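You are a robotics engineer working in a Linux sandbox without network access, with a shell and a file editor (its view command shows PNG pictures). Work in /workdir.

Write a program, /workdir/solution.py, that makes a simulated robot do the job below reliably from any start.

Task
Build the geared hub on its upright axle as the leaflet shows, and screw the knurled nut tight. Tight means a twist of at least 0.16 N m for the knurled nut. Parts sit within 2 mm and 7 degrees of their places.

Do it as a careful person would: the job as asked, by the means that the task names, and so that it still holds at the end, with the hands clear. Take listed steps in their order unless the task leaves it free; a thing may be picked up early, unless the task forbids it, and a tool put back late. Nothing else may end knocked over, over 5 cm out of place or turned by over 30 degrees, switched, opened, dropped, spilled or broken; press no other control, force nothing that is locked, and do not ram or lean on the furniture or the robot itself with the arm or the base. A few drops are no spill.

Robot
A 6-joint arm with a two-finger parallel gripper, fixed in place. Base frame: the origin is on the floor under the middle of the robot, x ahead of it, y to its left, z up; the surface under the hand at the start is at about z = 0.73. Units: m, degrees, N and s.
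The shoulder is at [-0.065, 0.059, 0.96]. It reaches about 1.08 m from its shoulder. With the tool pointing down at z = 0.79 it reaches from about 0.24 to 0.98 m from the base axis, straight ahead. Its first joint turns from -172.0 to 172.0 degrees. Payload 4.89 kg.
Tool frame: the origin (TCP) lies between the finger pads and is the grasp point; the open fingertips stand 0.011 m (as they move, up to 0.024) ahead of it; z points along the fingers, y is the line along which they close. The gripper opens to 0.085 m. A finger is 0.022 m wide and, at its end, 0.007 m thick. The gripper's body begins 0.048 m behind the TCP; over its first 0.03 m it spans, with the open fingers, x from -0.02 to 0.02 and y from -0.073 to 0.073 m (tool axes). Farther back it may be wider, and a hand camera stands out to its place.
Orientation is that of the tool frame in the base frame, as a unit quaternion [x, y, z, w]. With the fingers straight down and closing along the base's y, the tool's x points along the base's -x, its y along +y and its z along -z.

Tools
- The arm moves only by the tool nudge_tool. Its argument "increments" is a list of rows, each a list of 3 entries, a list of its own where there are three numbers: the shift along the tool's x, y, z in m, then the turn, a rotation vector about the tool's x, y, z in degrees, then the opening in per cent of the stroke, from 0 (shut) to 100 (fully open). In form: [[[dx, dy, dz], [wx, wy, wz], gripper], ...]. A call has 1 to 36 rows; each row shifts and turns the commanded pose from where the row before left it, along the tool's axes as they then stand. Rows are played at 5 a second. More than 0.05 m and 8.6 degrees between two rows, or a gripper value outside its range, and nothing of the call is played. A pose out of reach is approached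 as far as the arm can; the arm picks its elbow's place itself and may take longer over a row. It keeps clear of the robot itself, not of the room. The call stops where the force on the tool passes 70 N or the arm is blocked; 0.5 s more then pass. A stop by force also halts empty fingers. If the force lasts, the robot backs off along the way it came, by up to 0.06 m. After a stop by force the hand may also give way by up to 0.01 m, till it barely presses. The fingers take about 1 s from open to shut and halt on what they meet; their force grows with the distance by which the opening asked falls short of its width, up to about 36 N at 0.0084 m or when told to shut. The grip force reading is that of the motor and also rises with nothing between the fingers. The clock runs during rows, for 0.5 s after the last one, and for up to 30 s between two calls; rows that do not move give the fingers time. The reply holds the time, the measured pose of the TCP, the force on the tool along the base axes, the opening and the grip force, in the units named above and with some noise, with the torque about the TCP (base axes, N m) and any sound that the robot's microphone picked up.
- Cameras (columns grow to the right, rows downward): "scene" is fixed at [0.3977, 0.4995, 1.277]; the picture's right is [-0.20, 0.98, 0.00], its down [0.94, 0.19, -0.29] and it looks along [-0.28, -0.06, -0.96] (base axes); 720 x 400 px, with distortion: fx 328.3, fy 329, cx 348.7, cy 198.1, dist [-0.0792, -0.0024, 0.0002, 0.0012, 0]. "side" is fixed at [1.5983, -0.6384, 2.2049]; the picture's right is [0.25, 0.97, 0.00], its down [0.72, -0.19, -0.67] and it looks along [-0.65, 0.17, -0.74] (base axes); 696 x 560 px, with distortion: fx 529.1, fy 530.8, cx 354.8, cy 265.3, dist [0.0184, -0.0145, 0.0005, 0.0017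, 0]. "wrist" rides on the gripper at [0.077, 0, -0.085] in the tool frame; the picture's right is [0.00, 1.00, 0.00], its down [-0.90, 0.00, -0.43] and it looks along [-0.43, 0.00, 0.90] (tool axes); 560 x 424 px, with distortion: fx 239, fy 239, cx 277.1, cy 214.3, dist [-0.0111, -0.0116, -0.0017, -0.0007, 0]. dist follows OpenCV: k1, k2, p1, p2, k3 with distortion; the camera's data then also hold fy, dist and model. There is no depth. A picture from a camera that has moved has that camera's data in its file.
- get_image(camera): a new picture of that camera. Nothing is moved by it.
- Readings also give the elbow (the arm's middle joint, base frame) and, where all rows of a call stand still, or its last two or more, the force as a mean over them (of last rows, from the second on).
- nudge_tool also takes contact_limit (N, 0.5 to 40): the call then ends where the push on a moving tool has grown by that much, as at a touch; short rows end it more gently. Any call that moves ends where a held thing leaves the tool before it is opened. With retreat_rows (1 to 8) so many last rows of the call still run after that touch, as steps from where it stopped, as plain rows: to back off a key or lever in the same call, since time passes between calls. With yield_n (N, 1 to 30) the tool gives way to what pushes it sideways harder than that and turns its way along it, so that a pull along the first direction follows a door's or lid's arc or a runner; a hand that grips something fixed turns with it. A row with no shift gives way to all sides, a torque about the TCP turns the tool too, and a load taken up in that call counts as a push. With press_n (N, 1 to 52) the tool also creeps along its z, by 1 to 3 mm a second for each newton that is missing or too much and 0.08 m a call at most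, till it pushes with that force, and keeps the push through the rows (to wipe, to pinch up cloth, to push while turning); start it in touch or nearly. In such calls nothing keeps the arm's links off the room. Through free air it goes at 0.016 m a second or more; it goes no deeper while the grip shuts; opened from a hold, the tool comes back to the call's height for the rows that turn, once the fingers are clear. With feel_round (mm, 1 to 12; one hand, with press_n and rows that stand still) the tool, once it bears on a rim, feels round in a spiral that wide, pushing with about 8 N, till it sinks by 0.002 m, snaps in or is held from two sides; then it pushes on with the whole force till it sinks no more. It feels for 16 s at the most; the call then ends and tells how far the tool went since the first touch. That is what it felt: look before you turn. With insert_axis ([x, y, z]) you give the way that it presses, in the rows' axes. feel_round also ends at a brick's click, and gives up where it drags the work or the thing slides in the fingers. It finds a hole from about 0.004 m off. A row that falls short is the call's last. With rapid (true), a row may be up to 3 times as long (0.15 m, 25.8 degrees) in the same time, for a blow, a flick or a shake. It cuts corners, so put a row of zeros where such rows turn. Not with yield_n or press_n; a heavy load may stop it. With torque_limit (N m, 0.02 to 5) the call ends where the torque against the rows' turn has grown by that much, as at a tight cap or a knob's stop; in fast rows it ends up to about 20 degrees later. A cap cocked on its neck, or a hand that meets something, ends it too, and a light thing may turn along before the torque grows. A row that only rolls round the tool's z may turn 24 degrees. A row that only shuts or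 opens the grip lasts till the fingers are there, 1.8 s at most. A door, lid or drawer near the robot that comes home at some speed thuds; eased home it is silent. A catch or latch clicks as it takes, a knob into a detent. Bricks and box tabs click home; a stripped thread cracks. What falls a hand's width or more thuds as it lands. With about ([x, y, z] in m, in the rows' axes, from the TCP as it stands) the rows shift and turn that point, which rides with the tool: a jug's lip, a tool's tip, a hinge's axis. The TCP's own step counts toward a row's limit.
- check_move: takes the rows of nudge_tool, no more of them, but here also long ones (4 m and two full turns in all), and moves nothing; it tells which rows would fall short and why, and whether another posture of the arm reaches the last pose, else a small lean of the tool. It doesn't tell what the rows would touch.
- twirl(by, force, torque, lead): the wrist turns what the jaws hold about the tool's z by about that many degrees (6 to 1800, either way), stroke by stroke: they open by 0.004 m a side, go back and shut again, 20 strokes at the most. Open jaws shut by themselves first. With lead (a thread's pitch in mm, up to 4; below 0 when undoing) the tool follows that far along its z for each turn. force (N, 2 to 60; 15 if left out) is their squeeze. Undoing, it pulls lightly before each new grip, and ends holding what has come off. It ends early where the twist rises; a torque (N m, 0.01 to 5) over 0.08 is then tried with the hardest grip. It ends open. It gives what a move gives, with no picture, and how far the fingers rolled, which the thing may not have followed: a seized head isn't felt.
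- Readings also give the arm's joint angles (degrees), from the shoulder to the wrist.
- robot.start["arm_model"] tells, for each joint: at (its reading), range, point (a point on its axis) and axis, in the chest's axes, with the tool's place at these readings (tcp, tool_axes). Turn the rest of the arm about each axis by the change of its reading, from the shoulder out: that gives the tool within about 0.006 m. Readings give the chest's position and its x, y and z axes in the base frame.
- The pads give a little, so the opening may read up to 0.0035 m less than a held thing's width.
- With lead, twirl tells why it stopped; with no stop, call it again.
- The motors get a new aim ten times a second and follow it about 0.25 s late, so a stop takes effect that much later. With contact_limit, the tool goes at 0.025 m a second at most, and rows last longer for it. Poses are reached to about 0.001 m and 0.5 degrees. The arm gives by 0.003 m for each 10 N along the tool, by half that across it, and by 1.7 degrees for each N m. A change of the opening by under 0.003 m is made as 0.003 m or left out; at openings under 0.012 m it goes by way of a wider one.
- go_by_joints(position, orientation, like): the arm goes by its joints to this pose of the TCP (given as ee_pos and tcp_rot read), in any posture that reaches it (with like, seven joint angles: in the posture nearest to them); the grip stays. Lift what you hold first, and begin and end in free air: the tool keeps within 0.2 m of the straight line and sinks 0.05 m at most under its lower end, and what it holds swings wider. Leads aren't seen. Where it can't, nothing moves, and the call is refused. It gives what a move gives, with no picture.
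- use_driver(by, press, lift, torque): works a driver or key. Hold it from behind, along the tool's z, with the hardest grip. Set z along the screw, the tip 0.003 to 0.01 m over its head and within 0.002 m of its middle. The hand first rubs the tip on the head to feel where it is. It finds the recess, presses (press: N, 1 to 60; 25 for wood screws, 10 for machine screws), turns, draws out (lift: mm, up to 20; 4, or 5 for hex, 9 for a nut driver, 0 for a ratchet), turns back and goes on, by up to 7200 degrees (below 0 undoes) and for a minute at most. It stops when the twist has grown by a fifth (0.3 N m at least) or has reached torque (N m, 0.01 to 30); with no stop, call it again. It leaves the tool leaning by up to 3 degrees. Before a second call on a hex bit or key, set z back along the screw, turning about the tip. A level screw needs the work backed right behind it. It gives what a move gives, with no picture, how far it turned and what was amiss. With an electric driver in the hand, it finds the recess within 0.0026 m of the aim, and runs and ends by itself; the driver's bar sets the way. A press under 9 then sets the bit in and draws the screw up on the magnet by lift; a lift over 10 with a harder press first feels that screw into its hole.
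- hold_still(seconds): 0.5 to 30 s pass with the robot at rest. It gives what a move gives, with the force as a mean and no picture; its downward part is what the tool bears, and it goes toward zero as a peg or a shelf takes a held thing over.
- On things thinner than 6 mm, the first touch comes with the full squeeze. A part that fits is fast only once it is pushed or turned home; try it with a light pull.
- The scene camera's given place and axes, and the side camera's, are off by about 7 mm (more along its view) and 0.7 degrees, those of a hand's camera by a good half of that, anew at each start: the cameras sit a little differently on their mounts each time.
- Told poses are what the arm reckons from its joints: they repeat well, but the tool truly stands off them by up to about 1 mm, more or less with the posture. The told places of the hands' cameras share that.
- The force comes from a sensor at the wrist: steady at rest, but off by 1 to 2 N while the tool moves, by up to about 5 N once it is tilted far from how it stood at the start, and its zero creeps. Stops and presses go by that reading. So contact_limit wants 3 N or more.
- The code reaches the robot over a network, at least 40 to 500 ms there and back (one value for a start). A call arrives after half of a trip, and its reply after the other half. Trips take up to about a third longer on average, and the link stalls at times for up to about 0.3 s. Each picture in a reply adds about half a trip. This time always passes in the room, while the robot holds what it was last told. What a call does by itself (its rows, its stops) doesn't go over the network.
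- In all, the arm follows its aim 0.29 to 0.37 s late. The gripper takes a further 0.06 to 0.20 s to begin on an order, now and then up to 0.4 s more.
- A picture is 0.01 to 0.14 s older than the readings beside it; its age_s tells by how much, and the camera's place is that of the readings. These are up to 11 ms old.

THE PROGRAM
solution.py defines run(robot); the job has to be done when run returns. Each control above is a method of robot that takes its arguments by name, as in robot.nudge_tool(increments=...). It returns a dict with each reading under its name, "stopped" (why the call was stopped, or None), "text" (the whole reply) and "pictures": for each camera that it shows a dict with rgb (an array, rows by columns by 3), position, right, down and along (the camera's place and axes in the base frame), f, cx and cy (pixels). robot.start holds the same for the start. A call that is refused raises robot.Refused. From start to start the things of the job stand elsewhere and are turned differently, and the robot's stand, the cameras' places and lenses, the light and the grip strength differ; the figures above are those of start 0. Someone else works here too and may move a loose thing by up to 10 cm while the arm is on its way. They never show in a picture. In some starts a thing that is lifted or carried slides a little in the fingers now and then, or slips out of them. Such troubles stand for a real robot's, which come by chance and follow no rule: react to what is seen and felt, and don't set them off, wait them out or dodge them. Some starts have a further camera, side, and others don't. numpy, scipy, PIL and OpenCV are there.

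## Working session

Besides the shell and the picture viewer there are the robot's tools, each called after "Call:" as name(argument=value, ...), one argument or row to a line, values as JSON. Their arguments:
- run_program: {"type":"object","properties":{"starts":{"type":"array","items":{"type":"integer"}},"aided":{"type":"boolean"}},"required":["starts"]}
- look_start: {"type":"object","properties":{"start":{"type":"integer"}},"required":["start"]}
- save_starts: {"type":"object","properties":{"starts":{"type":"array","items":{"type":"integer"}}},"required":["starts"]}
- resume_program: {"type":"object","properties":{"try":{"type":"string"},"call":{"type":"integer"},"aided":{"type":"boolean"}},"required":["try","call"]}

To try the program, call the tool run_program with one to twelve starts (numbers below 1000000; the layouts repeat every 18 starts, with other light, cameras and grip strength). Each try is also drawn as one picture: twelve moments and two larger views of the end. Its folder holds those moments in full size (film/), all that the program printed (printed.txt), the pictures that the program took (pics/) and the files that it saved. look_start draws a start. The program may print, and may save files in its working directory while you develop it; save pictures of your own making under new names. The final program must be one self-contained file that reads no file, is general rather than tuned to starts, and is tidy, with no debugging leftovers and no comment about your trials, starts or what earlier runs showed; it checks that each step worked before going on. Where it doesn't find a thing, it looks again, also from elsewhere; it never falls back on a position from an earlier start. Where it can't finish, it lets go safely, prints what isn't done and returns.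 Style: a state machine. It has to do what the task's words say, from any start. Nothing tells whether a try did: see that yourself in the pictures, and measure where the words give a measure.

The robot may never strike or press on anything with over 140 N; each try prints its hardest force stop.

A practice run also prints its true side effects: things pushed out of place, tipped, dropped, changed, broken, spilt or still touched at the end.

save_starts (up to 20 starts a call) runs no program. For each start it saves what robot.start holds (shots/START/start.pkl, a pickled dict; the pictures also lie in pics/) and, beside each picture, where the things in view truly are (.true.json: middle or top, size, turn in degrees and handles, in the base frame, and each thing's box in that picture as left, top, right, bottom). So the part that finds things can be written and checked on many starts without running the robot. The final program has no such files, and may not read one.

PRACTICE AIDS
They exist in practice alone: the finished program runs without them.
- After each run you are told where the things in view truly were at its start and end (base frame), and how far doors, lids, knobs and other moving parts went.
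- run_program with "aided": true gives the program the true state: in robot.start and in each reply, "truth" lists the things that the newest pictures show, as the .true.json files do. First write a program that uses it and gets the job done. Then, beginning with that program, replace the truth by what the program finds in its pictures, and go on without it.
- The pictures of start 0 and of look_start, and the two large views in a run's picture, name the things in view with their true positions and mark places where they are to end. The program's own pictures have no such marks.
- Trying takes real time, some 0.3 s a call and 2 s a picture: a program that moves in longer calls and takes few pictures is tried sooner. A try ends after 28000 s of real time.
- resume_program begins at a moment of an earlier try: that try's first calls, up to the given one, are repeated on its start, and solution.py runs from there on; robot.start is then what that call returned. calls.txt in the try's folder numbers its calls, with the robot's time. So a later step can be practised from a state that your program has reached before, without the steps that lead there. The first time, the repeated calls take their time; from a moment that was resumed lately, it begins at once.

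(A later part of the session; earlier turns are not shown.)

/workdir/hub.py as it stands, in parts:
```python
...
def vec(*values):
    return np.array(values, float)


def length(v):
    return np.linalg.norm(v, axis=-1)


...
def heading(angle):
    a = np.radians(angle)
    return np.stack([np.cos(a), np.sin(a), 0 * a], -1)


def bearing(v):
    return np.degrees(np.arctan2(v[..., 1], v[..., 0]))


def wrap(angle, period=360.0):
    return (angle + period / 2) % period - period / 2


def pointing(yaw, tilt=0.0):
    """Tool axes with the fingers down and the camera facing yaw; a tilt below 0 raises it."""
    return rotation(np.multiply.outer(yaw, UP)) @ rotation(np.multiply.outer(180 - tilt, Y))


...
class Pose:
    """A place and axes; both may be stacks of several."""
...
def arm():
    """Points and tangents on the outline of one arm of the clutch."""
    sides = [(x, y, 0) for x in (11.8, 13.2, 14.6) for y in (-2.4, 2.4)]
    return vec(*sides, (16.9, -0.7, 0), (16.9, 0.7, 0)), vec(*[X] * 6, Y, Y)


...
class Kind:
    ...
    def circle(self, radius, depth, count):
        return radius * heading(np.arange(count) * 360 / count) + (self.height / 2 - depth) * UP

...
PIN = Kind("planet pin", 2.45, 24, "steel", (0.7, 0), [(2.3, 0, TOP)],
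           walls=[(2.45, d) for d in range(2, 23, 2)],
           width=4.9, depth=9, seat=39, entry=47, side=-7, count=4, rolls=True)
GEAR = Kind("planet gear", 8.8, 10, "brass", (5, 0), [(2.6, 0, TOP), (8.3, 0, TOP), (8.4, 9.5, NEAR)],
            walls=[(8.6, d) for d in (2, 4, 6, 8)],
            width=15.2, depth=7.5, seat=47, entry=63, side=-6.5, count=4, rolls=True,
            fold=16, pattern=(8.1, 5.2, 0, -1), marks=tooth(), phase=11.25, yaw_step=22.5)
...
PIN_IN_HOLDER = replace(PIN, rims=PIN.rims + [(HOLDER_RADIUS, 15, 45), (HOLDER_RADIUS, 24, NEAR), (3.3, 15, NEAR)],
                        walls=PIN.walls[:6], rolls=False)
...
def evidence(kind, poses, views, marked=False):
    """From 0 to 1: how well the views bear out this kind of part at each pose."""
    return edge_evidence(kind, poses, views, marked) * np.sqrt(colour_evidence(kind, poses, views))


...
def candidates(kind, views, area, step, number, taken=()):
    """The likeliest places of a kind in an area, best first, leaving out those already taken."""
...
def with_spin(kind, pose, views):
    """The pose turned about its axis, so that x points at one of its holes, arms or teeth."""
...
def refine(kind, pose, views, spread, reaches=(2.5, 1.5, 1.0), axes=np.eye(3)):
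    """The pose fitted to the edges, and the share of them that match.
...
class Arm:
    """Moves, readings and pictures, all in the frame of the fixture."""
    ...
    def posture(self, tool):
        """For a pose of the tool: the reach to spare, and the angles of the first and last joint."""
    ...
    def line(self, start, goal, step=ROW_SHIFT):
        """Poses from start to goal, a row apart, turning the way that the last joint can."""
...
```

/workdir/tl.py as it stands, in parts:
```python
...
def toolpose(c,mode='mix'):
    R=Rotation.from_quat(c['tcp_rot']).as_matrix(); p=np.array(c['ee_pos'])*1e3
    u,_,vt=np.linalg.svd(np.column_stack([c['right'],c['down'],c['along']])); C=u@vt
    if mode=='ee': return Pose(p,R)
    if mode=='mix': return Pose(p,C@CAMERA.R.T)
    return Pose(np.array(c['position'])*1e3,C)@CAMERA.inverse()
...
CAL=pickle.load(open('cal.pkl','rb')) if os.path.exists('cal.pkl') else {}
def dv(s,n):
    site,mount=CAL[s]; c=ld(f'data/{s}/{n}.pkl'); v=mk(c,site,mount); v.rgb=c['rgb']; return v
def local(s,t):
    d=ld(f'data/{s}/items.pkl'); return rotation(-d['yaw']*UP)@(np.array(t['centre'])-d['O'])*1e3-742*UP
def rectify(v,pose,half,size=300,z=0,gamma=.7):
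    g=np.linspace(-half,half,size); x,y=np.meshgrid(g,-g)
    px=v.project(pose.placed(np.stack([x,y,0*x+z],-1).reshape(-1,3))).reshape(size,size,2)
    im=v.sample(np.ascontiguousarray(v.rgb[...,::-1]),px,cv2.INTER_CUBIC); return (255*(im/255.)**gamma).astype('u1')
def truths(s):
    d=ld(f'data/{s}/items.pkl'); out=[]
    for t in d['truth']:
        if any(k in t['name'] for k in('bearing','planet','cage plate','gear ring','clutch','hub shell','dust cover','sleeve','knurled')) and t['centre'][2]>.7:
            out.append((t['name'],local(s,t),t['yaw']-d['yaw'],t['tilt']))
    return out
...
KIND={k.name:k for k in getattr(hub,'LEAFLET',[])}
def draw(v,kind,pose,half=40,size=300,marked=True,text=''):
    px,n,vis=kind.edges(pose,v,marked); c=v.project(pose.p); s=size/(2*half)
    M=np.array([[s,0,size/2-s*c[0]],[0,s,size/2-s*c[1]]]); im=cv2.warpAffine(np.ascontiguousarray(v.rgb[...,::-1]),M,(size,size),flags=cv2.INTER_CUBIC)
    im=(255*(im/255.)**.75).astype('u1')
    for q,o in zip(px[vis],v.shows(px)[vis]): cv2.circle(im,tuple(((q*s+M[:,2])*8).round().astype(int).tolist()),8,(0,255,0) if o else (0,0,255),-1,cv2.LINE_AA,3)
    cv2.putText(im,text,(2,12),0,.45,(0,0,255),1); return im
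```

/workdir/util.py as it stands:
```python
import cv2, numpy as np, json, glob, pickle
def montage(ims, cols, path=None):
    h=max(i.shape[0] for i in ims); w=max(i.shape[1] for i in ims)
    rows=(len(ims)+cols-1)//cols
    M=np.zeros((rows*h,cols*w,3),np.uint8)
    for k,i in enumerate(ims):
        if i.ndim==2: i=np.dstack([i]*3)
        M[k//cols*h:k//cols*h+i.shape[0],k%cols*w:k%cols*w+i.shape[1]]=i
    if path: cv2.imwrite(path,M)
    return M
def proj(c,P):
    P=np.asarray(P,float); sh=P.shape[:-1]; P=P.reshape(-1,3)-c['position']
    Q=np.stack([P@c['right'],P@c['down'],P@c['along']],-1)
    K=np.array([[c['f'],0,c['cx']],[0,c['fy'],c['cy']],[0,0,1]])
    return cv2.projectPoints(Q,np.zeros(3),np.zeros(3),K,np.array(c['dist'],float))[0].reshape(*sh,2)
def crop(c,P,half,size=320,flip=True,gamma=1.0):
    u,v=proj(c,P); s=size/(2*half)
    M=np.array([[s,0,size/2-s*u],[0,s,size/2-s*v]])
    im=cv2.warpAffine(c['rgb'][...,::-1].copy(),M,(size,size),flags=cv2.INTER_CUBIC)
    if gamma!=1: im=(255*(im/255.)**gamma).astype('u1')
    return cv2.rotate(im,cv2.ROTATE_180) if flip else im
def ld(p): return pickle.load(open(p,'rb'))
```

```bash
cd /workdir; export OMP_NUM_THREADS=1 OPENBLAS_NUM_THREADS=1; cat > t_ref.py <<'E'
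from tl import *
from multiprocessing import Pool
cv2.setNumThreads(1)
def examine(kind,views,near):
    c=candidates(kind,views,(near-12,near+12),1.0,2)
    if not c: return None
    p=c[0]; pose=with_spin(kind,p.pose,views)
    sp=np.array([1,1,.3,.5,.5,3.]) if pose.lean<1 else np.array([1,1,1,4,4,3.])
    q,m=refine(kind,pose,views,sp)
    return p,q,m
def job(s):
    d=ld(f'data/{s}/items.pkl'); out=[]
    for k,t in enumerate(d['items']):
        kind=KIND[t['name']]; p=local(s,t)
        if kind is PIN: kind=PIN_IN_HOLDER
        V=[dv(s,f'{n}{k:02d}') for n in('hi','ex','lo') if os.path.exists(f'data/{s}/{n}{k:02d}.pkl')]
        t0=time.time(); r=examine(kind,V,p+[3,-2,0]); dt=time.time()-t0
        if r is None: out.append((s,k,t['name'],None)); continue
        a,q,m=r
        q1,m1=refine(kind,q,V[:1],[1,1,0,0,0,3]); q2,m2=refine(kind,q,V[-1:],[1,1,0,0,0,3])
        S=Pose(q.p[None],q.R[None])
        out.append((s,k,t['name'],dict(score=a.score,marked=evidence(kind,S,V,True)[0],m=m,err=q.p-p,lean=q.lean,tilt=t['tilt'],d=length(q1.p-q2.p),spin=wrap(bearing(q.R[:,0])-(t.get('yaw',0)-d['yaw']),360/max(kind.fold,1)),dt=dt,pose=(q.p,q.R))))
    return out
if __name__=='__main__':
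    R=sum(Pool(2).map(job,range(18)),[]); pickle.dump(R,open('ref.pkl','wb'))
    for nm in KIND:
        A=[r for r in R if r[2]==nm]
        for r in A:
            if r[3] is None: print('MISSED',r)
            elif r[3]['tilt']%180 or length(r[3]['err'])>1.8 or r[3]['lean']>2: print('   ',r[:3],{k:np.round(v,2).tolist() for k,v in r[3].items() if k!='pose'})
        F=[r[3] for r in A if r[3] and not r[3]['tilt']%180]
        if F: print(nm,len(F),*[(k,np.percentile([f[k] for f in F],[0,50,100]).round(2).tolist()) for k in('score','marked','m','lean','d','dt')],'errz',np.mean([f['err'][2] for f in F]).round(2),'spin',np.percentile([f['spin'] for f in F],[0,10,50,90,100]).round(1))
E
time python t_ref.py
```

```text
red bearing 3 ('score', [0.83, 0.86, 0.87]) ('marked', [0.8, 0.82, 0.86]) ('m', [0.93, 0.93, 0.94]) ('lean', [0.17, 0.18, 0.23]) ('d', [0.17, 0.21, 0.25]) ('dt', [0.07, 0.08, 0.09]) errz 0.46 spin [0.1 0.1 0.2 0.2 0.2]
    (0, 9, 'planet cage') {'score': 0.73, 'marked': 0.82, 'm': 0.78, 'err': [0.1, 1.12, 0.15], 'lean': 24.53, 'tilt': 25, 'd': 0.15, 'spin': 3.63, 'dt': 0.17}
    (4, 10, 'planet cage') {'score': 0.71, 'marked': 0.81, 'm': 0.74, 'err': [-0.2, 0.92, -0.25], 'lean': 19.5, 'tilt': 19, 'd': 0.6, 'spin': -0.18, 'dt': 0.16}
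    (5, 9, 'planet cage') {'score': 0.7, 'marked': 0.8, 'm': 0.79, 'err': [-0.22, 0.25, -0.94], 'lean': 23.88, 'tilt': 24, 'd': 0.18, 'spin': -2.7, 'dt': 0.17}
    (17, 10, 'planet cage') {'score': 0.59, 'marked': 0.66, 'm': 0.54, 'err': [0.01, -0.74, 0.15], 'lean': 20.25, 'tilt': 21, 'd': 0.39, 'spin': -1.29, 'dt': 0.11}
planet cage 14 ('score', [0.75, 0.84, 0.87]) ('marked', [0.77, 0.82, 0.87]) ('m', [0.62, 0.73, 0.8]) ('lean', [0.09, 0.21, 0.39]) ('d', [0.03, 0.24, 0.6]) ('dt', [0.07, 0.08, 0.09]) errz -0.28 spin [-0.3 -0.2  0.1  0.5  0.8]
planet pin 18 ('score', [0.56, 0.62, 0.66]) ('marked', [0.55, 0.61, 0.64]) ('m', [0.62, 0.7, 0.78]) ('lean', [0.02, 0.18, 0.3]) ('d', [0.02, 0.3, 0.78]) ('dt', [0.05, 0.06, 0.07]) errz 0.03 spin [-45. -45.   0.   0.   0.]
    (0, 3, 'planet gear') {'score': 0.59, 'marked': 0.23, 'm': 0.55, 'err': [0.08, -1.49, -3.07], 'lean': 0.17, 'tilt': 36, 'd': 0.21, 'spin': 5.54, 'dt': 0.24}
    (3, 2, 'planet gear') {'score': 0.75, 'marked': 0.23, 'm': 0.75, 'err': [-0.79, 7.23, -11.95], 'lean': 0.03, 'tilt': 0, 'd': 0.43, 'spin': 10.68, 'dt': 0.19}
    (8, 4, 'planet gear') {'score': 0.38, 'marked': 0.43, 'm': 0.89, 'err': [0.24, -0.22, -0.13], 'lean': 88.93, 'tilt': 90, 'd': 0.39, 'spin': 1.64, 'dt': 0.18}
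    (9, 6, 'planet gear') {'score': 0.69, 'marked': 0.16, 'm': 0.53, 'err': [0.05, 5.99, -11.89], 'lean': 0.03, 'tilt': 0, 'd': 2.37, 'spin': 9.22, 'dt': 0.18}
    (9, 7, 'planet gear') {'score': 0.39, 'marked': 0.08, 'm': 0.37, 'err': [1.21, 0.56, -2.9], 'lean': 0.01, 'tilt': 90, 'd': 0.62, 'spin': 9.71, 'dt': 0.19}
    (12, 1, 'planet gear') {'score': 0.37, 'marked': 0.3, 'm': 0.6, 'err': [-0.17, 0.07, -0.0], 'lean': 88.8, 'tilt': 90, 'd': 0.31, 'spin': 4.57, 'dt': 0.18}
    (12, 4, 'planet gear') {'score': 0.65, 'marked': 0.12, 'm': 0.52, 'err': [0.38, 6.83, -11.89], 'lean': 0.03, 'tilt': 0, 'd': 2.77, 'spin': -10.36, 'dt': 0.18}
    (16, 0, 'planet gear') {'score': 0.27, 'marked': 0.17, 'm': 0.4, 'err': [3.33, -1.57, 2.64], 'lean': 87.59, 'tilt': 0, 'd': 0.67, 'spin': 3.14, 'dt': 0.14}
planet gear 68 ('score', [0.27, 0.58, 0.75]) ('marked', [0.12, 0.28, 0.33]) ('m', [0.4, 0.72, 0.89]) ('lean', [0.01, 0.11, 87.59]) ('d', [0.02, 0.27, 2.77]) ('dt', [0.11, 0.15, 0.23]) errz -0.46 spin [-11.2 -11.1  10.3  11.2  11.2]
cage plate 6 ('score', [0.85, 0.88, 0.89]) ('marked', [0.84, 0.86, 0.87]) ('m', [0.65, 0.73, 0.78]) ('lean', [0.02, 0.1, 0.37]) ('d', [0.13, 0.26, 0.57]) ('dt', [0.07, 0.1, 0.11]) errz 0.32 spin [0.  0.1 0.3 0.4 0.5]
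    (5, 11, 'gear ring') {'score': 0.48, 'marked': 0.52, 'm': 0.65, 'err': [-0.57, 0.12, -0.43], 'lean': 17.82, 'tilt': 19, 'd': 0.37, 'spin': 2.19, 'dt': 0.21}
    (6, 9, 'gear ring') {'score': 0.49, 'marked': 0.49, 'm': 0.59, 'err': [0.01, -0.04, 0.33], 'lean': 21.38, 'tilt': 23, 'd': 0.31, 'spin': -3.09, 'dt': 0.21}
    (9, 8, 'gear ring') {'score': 0.54, 'marked': 0.56, 'm': 0.63, 'err': [0.84, -0.89, 1.05], 'lean': 19.79, 'tilt': 20, 'd': 0.34, 'spin': -1.58, 'dt': 0.2}
gear ring 15 ('score', [0.57, 0.67, 0.73]) ('marked', [0.53, 0.65, 0.72]) ('m', [0.62, 0.69, 0.74]) ('lean', [0.12, 0.39, 0.93]) ('d', [0.05, 0.23, 0.54]) ('dt', [0.08, 0.09, 0.12]) errz 0.1 spin [-3.6 -3.5  0.1  3.7  3.7]
cross clutch 3 ('score', [0.62, 0.65, 0.66]) ('marked', [0.73, 0.74, 0.76]) ('m', [0.79, 0.8, 0.83]) ('lean', [0.09, 0.17, 0.26]) ('d', [0.04, 0.23, 0.37]) ('dt', [0.06, 0.07, 0.07]) errz 0.6 spin [-0.3 -0.2  0.1  0.3  0.3]
hub shell 18 ('score', [0.72, 0.76, 0.8]) ('marked', [0.72, 0.76, 0.79]) ('m', [0.55, 0.69, 0.75]) ('lean', [0.11, 0.46, 0.95]) ('d', [0.08, 0.24, 0.67]) ('dt', [0.09, 0.1, 0.14]) errz -0.28 spin [-12.7 -12.4 -11.7  12.   12.8]
    (6, 6, 'blue bearing') {'score': 0.87, 'marked': 0.92, 'm': 0.87, 'err': [-0.11, 0.71, 0.92], 'lean': 34.33, 'tilt': 33, 'd': 0.52, 'spin': -64.74, 'dt': 0.11}
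    (10, 0, 'blue bearing') {'score': 0.87, 'marked': 0.92, 'm': 0.89, 'err': [0.27, 0.53, 0.43], 'lean': 43.34, 'tilt': 41, 'd': 0.44, 'spin': -165.96, 'dt': 0.11}
    (17, 6, 'blue bearing') {'score': 0.81, 'marked': 0.86, 'm': 0.75, 'err': [0.08, 0.43, -0.4], 'lean': 51.38, 'tilt': 50, 'd': 0.23, 'spin': 10.02, 'dt': 0.13}
blue bearing 15 ('score', [0.88, 0.91, 0.93]) ('marked', [0.87, 0.91, 0.93]) ('m', [0.75, 0.84, 0.95]) ('lean', [0.06, 0.21, 0.43]) ('d', [0.07, 0.17, 0.55]) ('dt', [0.06, 0.06, 0.09]) errz -0.08 spin [-70.8 -42.5  38.2  89.  125.1]
    (5, 3, 'dust cover') {'score': 0.86, 'marked': 0.84, 'm': 0.51, 'err': [-0.14, 2.99, -7.63], 'lean': 0.13, 'tilt': 0, 'd': 1.01, 'spin': -0.15, 'dt': 0.09}
    (8, 2, 'dust cover') {'score': 0.87, 'marked': 0.86, 'm': 0.46, 'err': [0.14, 2.9, -7.72], 'lean': 0.19, 'tilt': 0, 'd': 1.15, 'spin': -0.19, 'dt': 0.09}
dust cover 6 ('score', [0.85, 0.86, 0.87]) ('marked', [0.84, 0.86, 0.87]) ('m', [0.46, 0.58, 0.7]) ('lean', [0.13, 0.18, 0.33]) ('d', [0.11, 0.45, 1.15]) ('dt', [0.08, 0.08, 0.09]) errz -2.74 spin [-0.2 -0.2  0.2  0.2  0.2]
axle sleeve 18 ('score', [0.79, 0.85, 0.88]) ('marked', [0.78, 0.84, 0.87]) ('m', [0.62, 0.81, 0.89]) ('lean', [0.08, 0.19, 0.24]) ('d', [0.06, 0.33, 1.02]) ('dt', [0.1, 0.12, 0.15]) errz 0.54 spin [-156.  -131.7   -2.5  115.2  176. ]
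    (2, 2, 'knurled nut') {'score': 0.78, 'marked': 0.82, 'm': 0.83, 'err': [1.11, 0.3, 0.41], 'lean': 48.11, 'tilt': 47, 'd': 0.22, 'spin': -41.88, 'dt': 0.39}
knurled nut 17 ('score', [0.75, 0.88, 0.91]) ('marked', [0.74, 0.88, 0.91]) ('m', [0.68, 0.77, 0.87]) ('lean', [0.02, 0.1, 0.24]) ('d', [0.02, 0.27, 0.65]) ('dt', [0.16, 0.21, 0.26]) errz -0.16 spin [-175.8 -160.7    5.2   91.9  142.2]
real	0m20.077s
user	0m38.218s
sys	0m0.532s
```

```bash
cd /workdir; export OMP_NUM_THREADS=1 OPENBLAS_NUM_THREADS=1; cat > t_g.py <<'E'
from tl import *
R=ld('ref.pkl'); ims=[]
A=[r for r in R if r[2]=='planet gear' and r[3] and r[3]['lean']<1 and length(r[3]['err'])<1.5]
acc=0
for s,k,_,f in A:
    v=dv(s,f'lo{k:02d}'); P=Pose(*f['pose'])
    im=rectify(v,P,12,360,5,1.0); acc=acc+im/len(A)
    if len(ims)<8: ims+=[im]
for s,k,_,f in A[:3]:
    v=dv(s,f'lo{k:02d}'); ims.append(draw(v,GEAR,Pose(*f['pose']),28,360))
acc=acc.astype('u1').copy()
for r in(2.5,5,7,8,9): cv2.circle(acc,(180,180),int(r*15),(0,0,255),1)
ims.append(acc)
montage(ims,4,'t.png')
E
python t_g.py
```

```text
(no output)
```

View /workdir/t.png

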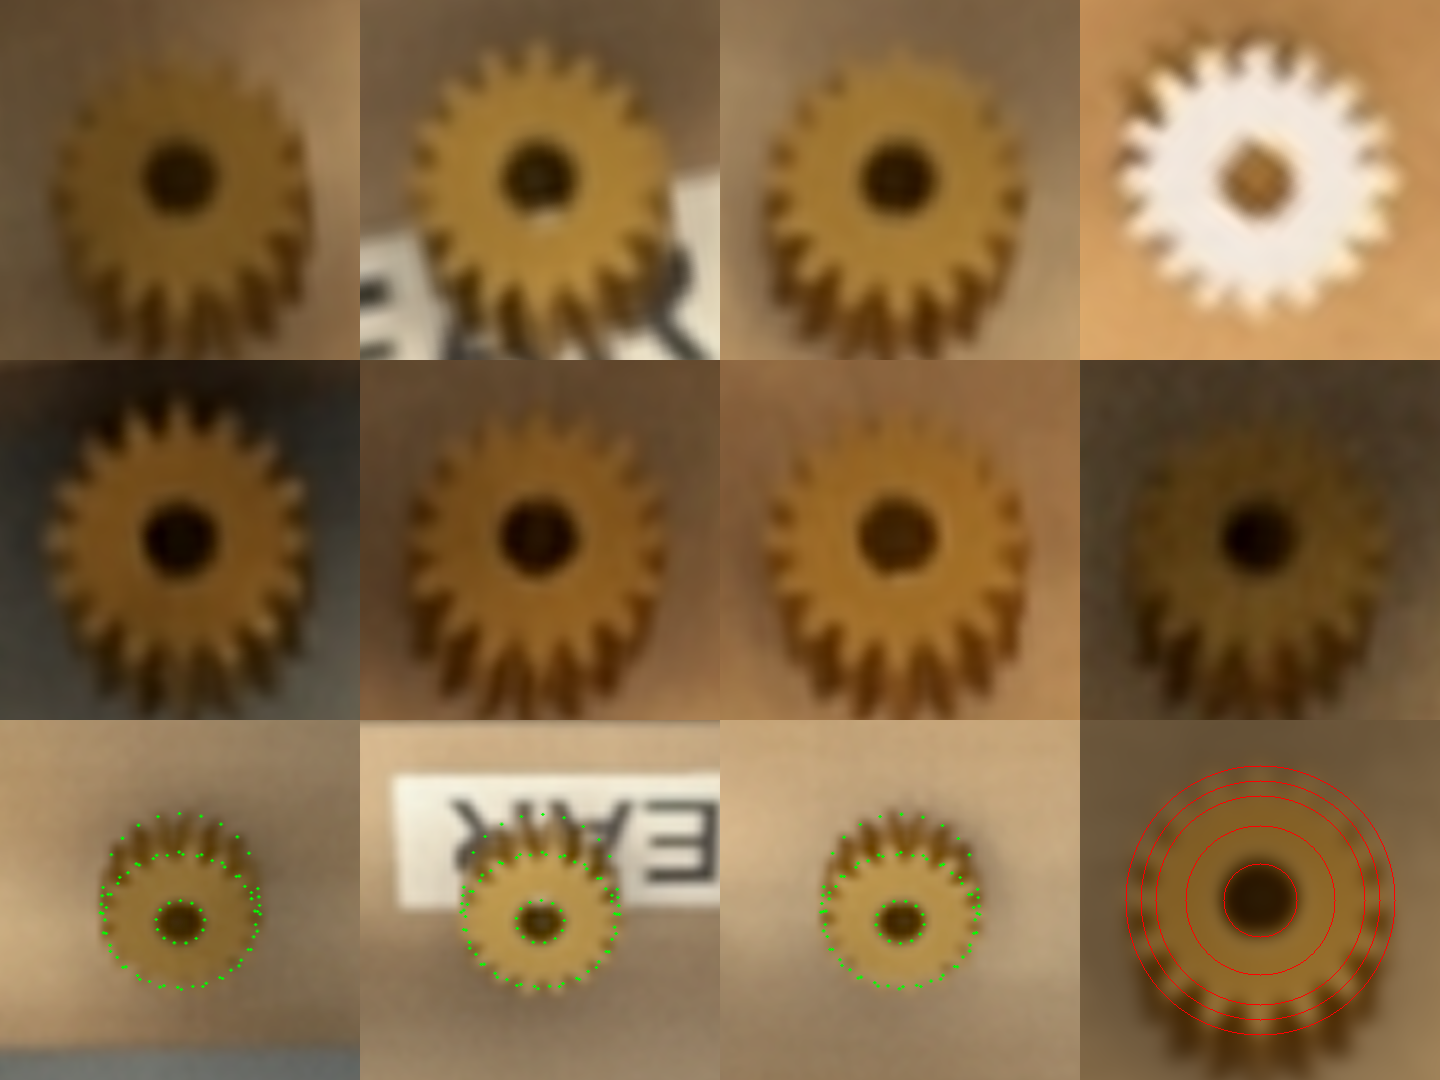

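```bash
cd /workdir; export OMP_NUM_THREADS=1 OPENBLAS_NUM_THREADS=1; cat > t_g.py <<'E'
from tl import *
ims=[]
for n in ('cal0','cal1','cal2','cal3','cal4','sur4'):
  acc=0
  for s in range(18):
    v=dv(s,n); im=rectify(v,Pose(vec(0,0,57)),14,420,0,1.0).astype(float); acc=acc+im/im.mean()*100/18
  acc=np.clip(acc,0,255).astype('u1').copy()
  for a in np.arange(0,360,22.5):
    h=heading(a); cv2.line(acc,(int(210+h[0]*150),int(210-h[1]*150)),(int(210+h[0]*170),int(210-h[1]*170)),(0,0,255),1)
  ims.append(acc)
montage(ims,3,'t.png')
ims=[]
site,mount=CAL[7]
for nm in 'pin0 gear0 cage_plate gear_ring cross_clutch hub_shell dust_cover axle_sleeve knurled_nut'.split():
    for w in ('over','done'):
        f=f'runs/014_start7/{nm}_{w}.pkl'
        if os.path.exists(f): ims.append(cv2.resize(ld(f)['rgb'][60:380,120:440,::-1],(300,300)))
montage(ims,6,'m0.png')
E
python t_g.py
```

```text
(no output)
```

View /workdir/t.png

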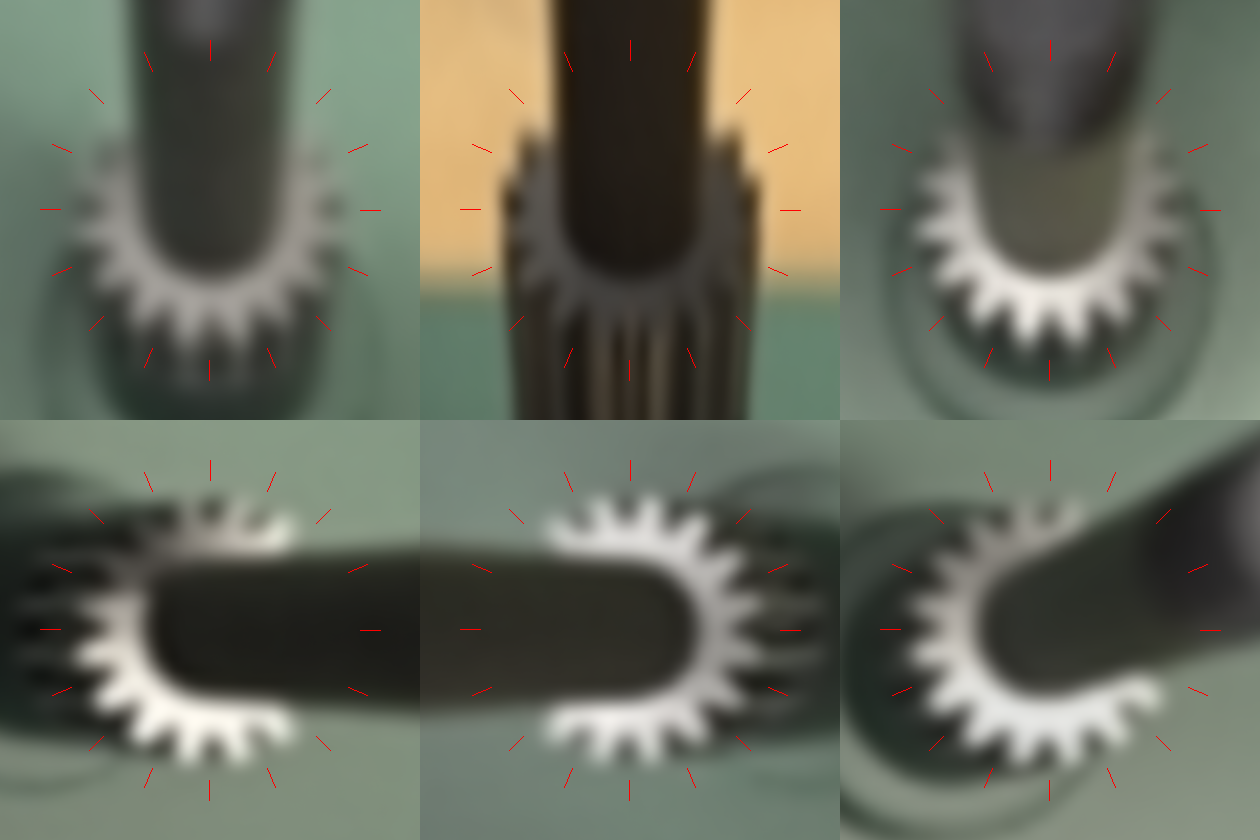

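View /workdir/m0.png

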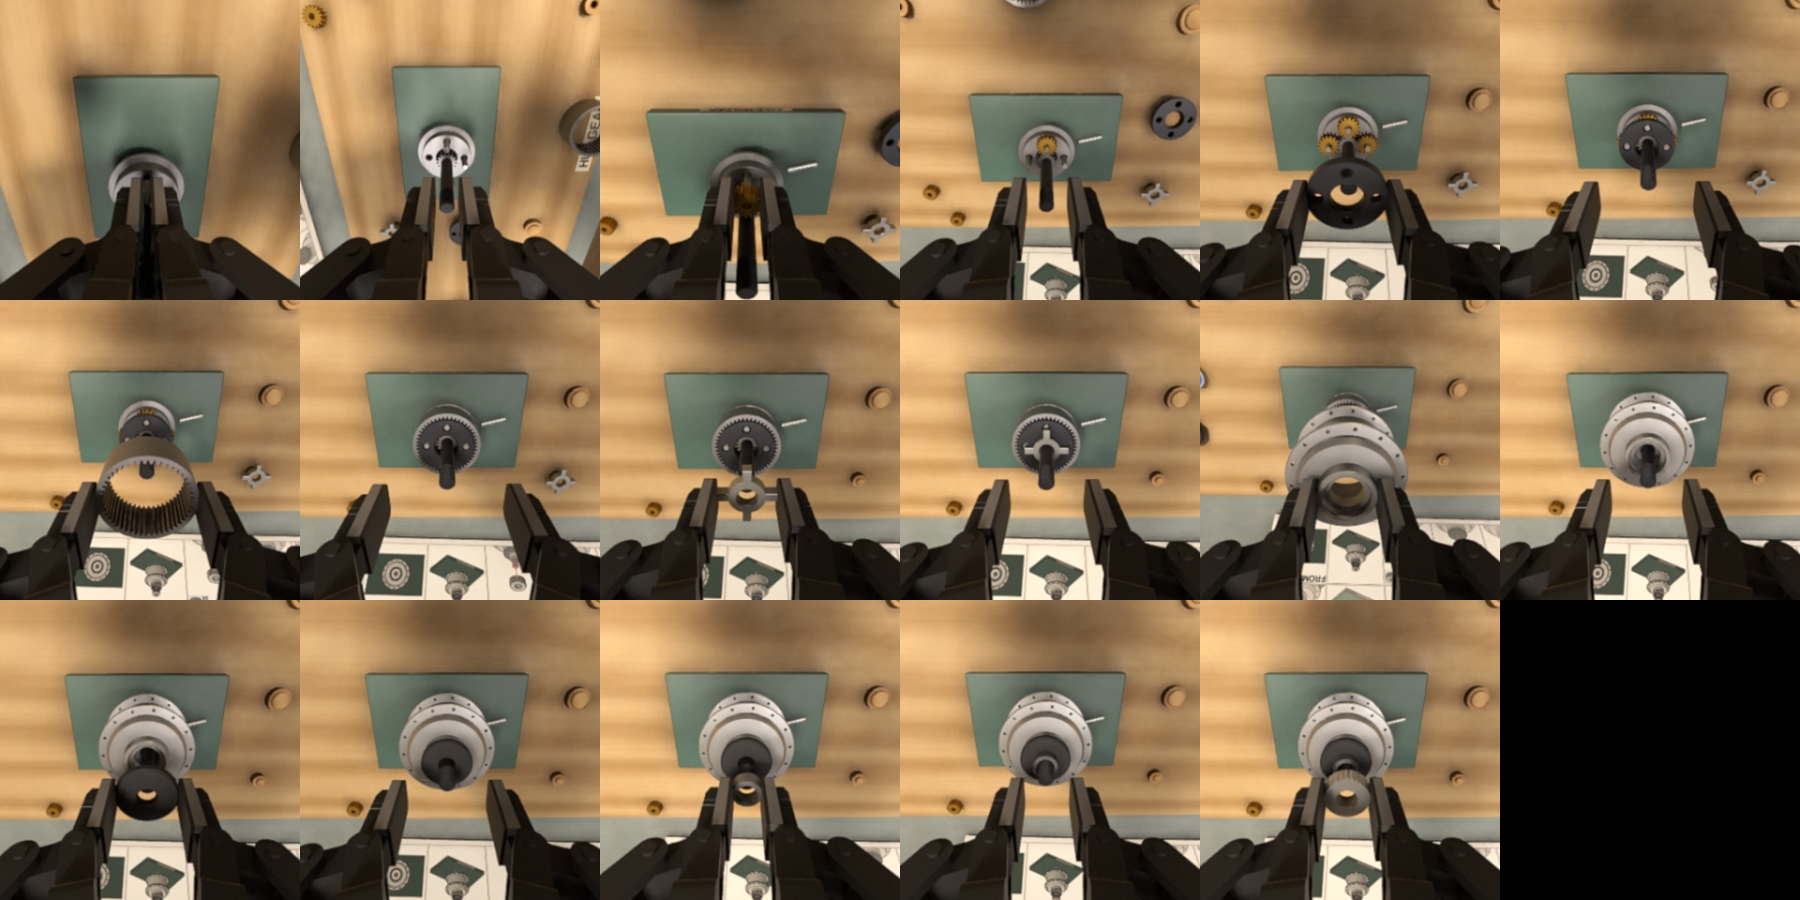

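```bash
cd /workdir; export OMP_NUM_THREADS=1 OPENBLAS_NUM_THREADS=1; cat > t_g.py <<'E'
from tl import *
class R: pass
for s in range(18):
    G=[];A=[]
    for f in sorted(glob.glob(f'data/{s}/[chls]*.pkl')):
        c=ld(f); a=toolpose(c,'cam'); b=toolpose(c,'ee'); G.append(a.p-b.p); A.append(Rotation.from_matrix(a.R@b.R.T).as_rotvec(degrees=True))
    r=R(); r.start=ld(f'shots/{s}/start.pkl'); arm=Arm(r); arm.site=CAL[s][0]
    print(s,np.mean(G,0),np.std(G,0),np.mean(A,0),np.std(A,0),'site',arm.site.p.round(),[tuple(np.round(arm.posture(Pose(vec(0,0,80),pointing(y,t))))[[0,2]].astype(int).tolist()) for y,t in((-90,0),(90,0),(90,-25),(0,-25),(180,-25))])
    print('    flipped',[t[0] for t in truths(s) if t[3]>100])
E
python t_g.py
```

```text
0 [ 0.57  0.5  -0.5 ] [0.17 0.22 0.19] [-0.   -0.01 -0.06] [0.06 0.08 0.06] site [206. 610. 742.] [(294, -154), (294, 26), (183, 20), (259, -53), (315, 108)]
    flipped []
1 [ 0.66 -0.13 -0.57] [0.27 0.29 0.24] [0.   0.04 0.07] [0.07 0.07 0.06] site [306. 810. 742.] [(74, -154), (74, 26), (-35, 21), (36, -56), (101, 111)]
    flipped []
2 [-1.05 -0.1  -0.69] [0.18 0.19 0.19] [-0.01 -0.02 -0.02] [0.05 0.06 0.05] site [204. 711. 743.] [(195, -158), (195, 22), (84, 18), (166, -58), (213, 106)]
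    flipped []
3 [ 0.61 -0.44 -0.6 ] [0.19 0.2  0.2 ] [-0.04 -0.01  0.05] [0.07 0.07 0.05] site [206. 709. 743.] [(196, -158), (196, 22), (84, 18), (167, -58), (214, 106)]
    flipped []
4 [ 0.08  0.89 -0.76] [0.17 0.25 0.34] [-0.01 -0.01 -0.01] [0.07 0.05 0.04] site [154. 711. 742.] [(203, -162), (203, 18), (90, 15), (181, -62), (214, 101)]
    flipped []
5 [ 0.64  0.24 -0.52] [0.17 0.13 0.21] [ 0.06  0.06 -0.01] [0.05 0.05 0.05] site [205. 711. 743.] [(195, -158), (195, 22), (83, 18), (165, -58), (213, 106)]
    flipped []
6 [-0.61 -0.81 -0.71] [0.22 0.14 0.17] [-0.   -0.01  0.05] [0.07 0.08 0.06] site [255. 659. 742.] [(234, -152), (234, 28), (124, 22), (194, -52), (260, 111)]
    flipped []
7 [-0.98  0.03 -0.69] [0.2  0.17 0.19] [-0.01  0.02 -0.08] [0.08 0.08 0.04] site [254. 660. 742.] [(233, -153), (233, 27), (123, 22), (194, -53), (259, 111)]
    flipped []
8 [ 0.09 -0.71 -0.5 ] [0.22 0.23 0.15] [ 0.03 -0.03 -0.02] [0.11 0.08 0.06] site [155. 759. 742.] [(155, -163), (155, 17), (42, 14), (135, -63), (165, 101)]
    flipped []
9 [ 0.69 -0.4  -0.41] [0.21 0.18 0.21] [ 0.07 -0.04 -0.03] [0.06 0.06 0.07] site [611. 463. 742.] [(201, -164), (201, 16), (87, 12), (184, -64), (206, 98)]
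    flipped []
10 [-0.16  0.79 -0.55] [0.21 0.24 0.26] [ 0.01 -0.05 -0.05] [0.05 0.05 0.06] site [255. 611. 742.] [(280, -150), (280, 30), (171, 24), (237, -50), (308, 113)]
    flipped []
11 [ 0.69 -0.64 -0.53] [0.15 0.16 0.2 ] [ 0.11 -0.02 -0.03] [0.06 0.05 0.05] site [206. 660. 743.] [(245, -156), (245, 24), (133, 19), (213, -56), (264, 107)]
    flipped ['planet gear']
12 [ 0.63 -0.51 -0.64] [0.16 0.19 0.22] [-0.08  0.04  0.02] [0.06 0.06 0.05] site [255. 659. 743.] [(233, -152), (233, 28), (124, 22), (193, -52), (260, 112)]
    flipped []
13 [ 0.8   0.03 -0.59] [0.18 0.19 0.2 ] [-0.03 -0.    0.04] [0.07 0.05 0.05] site [506. 357. 741.] [(350, -160), (350, 20), (236, 15), (327, -58), (358, 101)]
    flipped []
14 [-0.47 -0.75 -0.57] [0.17 0.21 0.28] [ 0.01 -0.01  0.07] [0.07 0.06 0.05] site [255. 709. 742.] [(185, -154), (185, 26), (75, 21), (148, -55), (210, 110)]
    flipped []
15 [ 0.12  0.6  -0.6 ] [0.17 0.16 0.2 ] [-0.05 -0.04 -0.01] [0.06 0.06 0.05] site [256. 710. 742.] [(184, -154), (184, 26), (74, 21), (147, -55), (208, 110)]
    flipped ['planet gear']
16 [-0.07  0.71 -0.61] [0.19 0.17 0.2 ] [ 0.02  0.07 -0.06] [0.05 0.05 0.05] site [612. 464. 742.] [(200, -164), (200, 16), (86, 13), (183, -64), (206, 98)]
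    flipped []
17 [-0.91 -0.29 -0.76] [0.17 0.21 0.21] [ 0.   -0.09  0.08] [0.07 0.06 0.05] site [305. 710. 742.] [(170, -151), (170, 29), (62, 24), (126, -52), (201, 114)]
    flipped []
```

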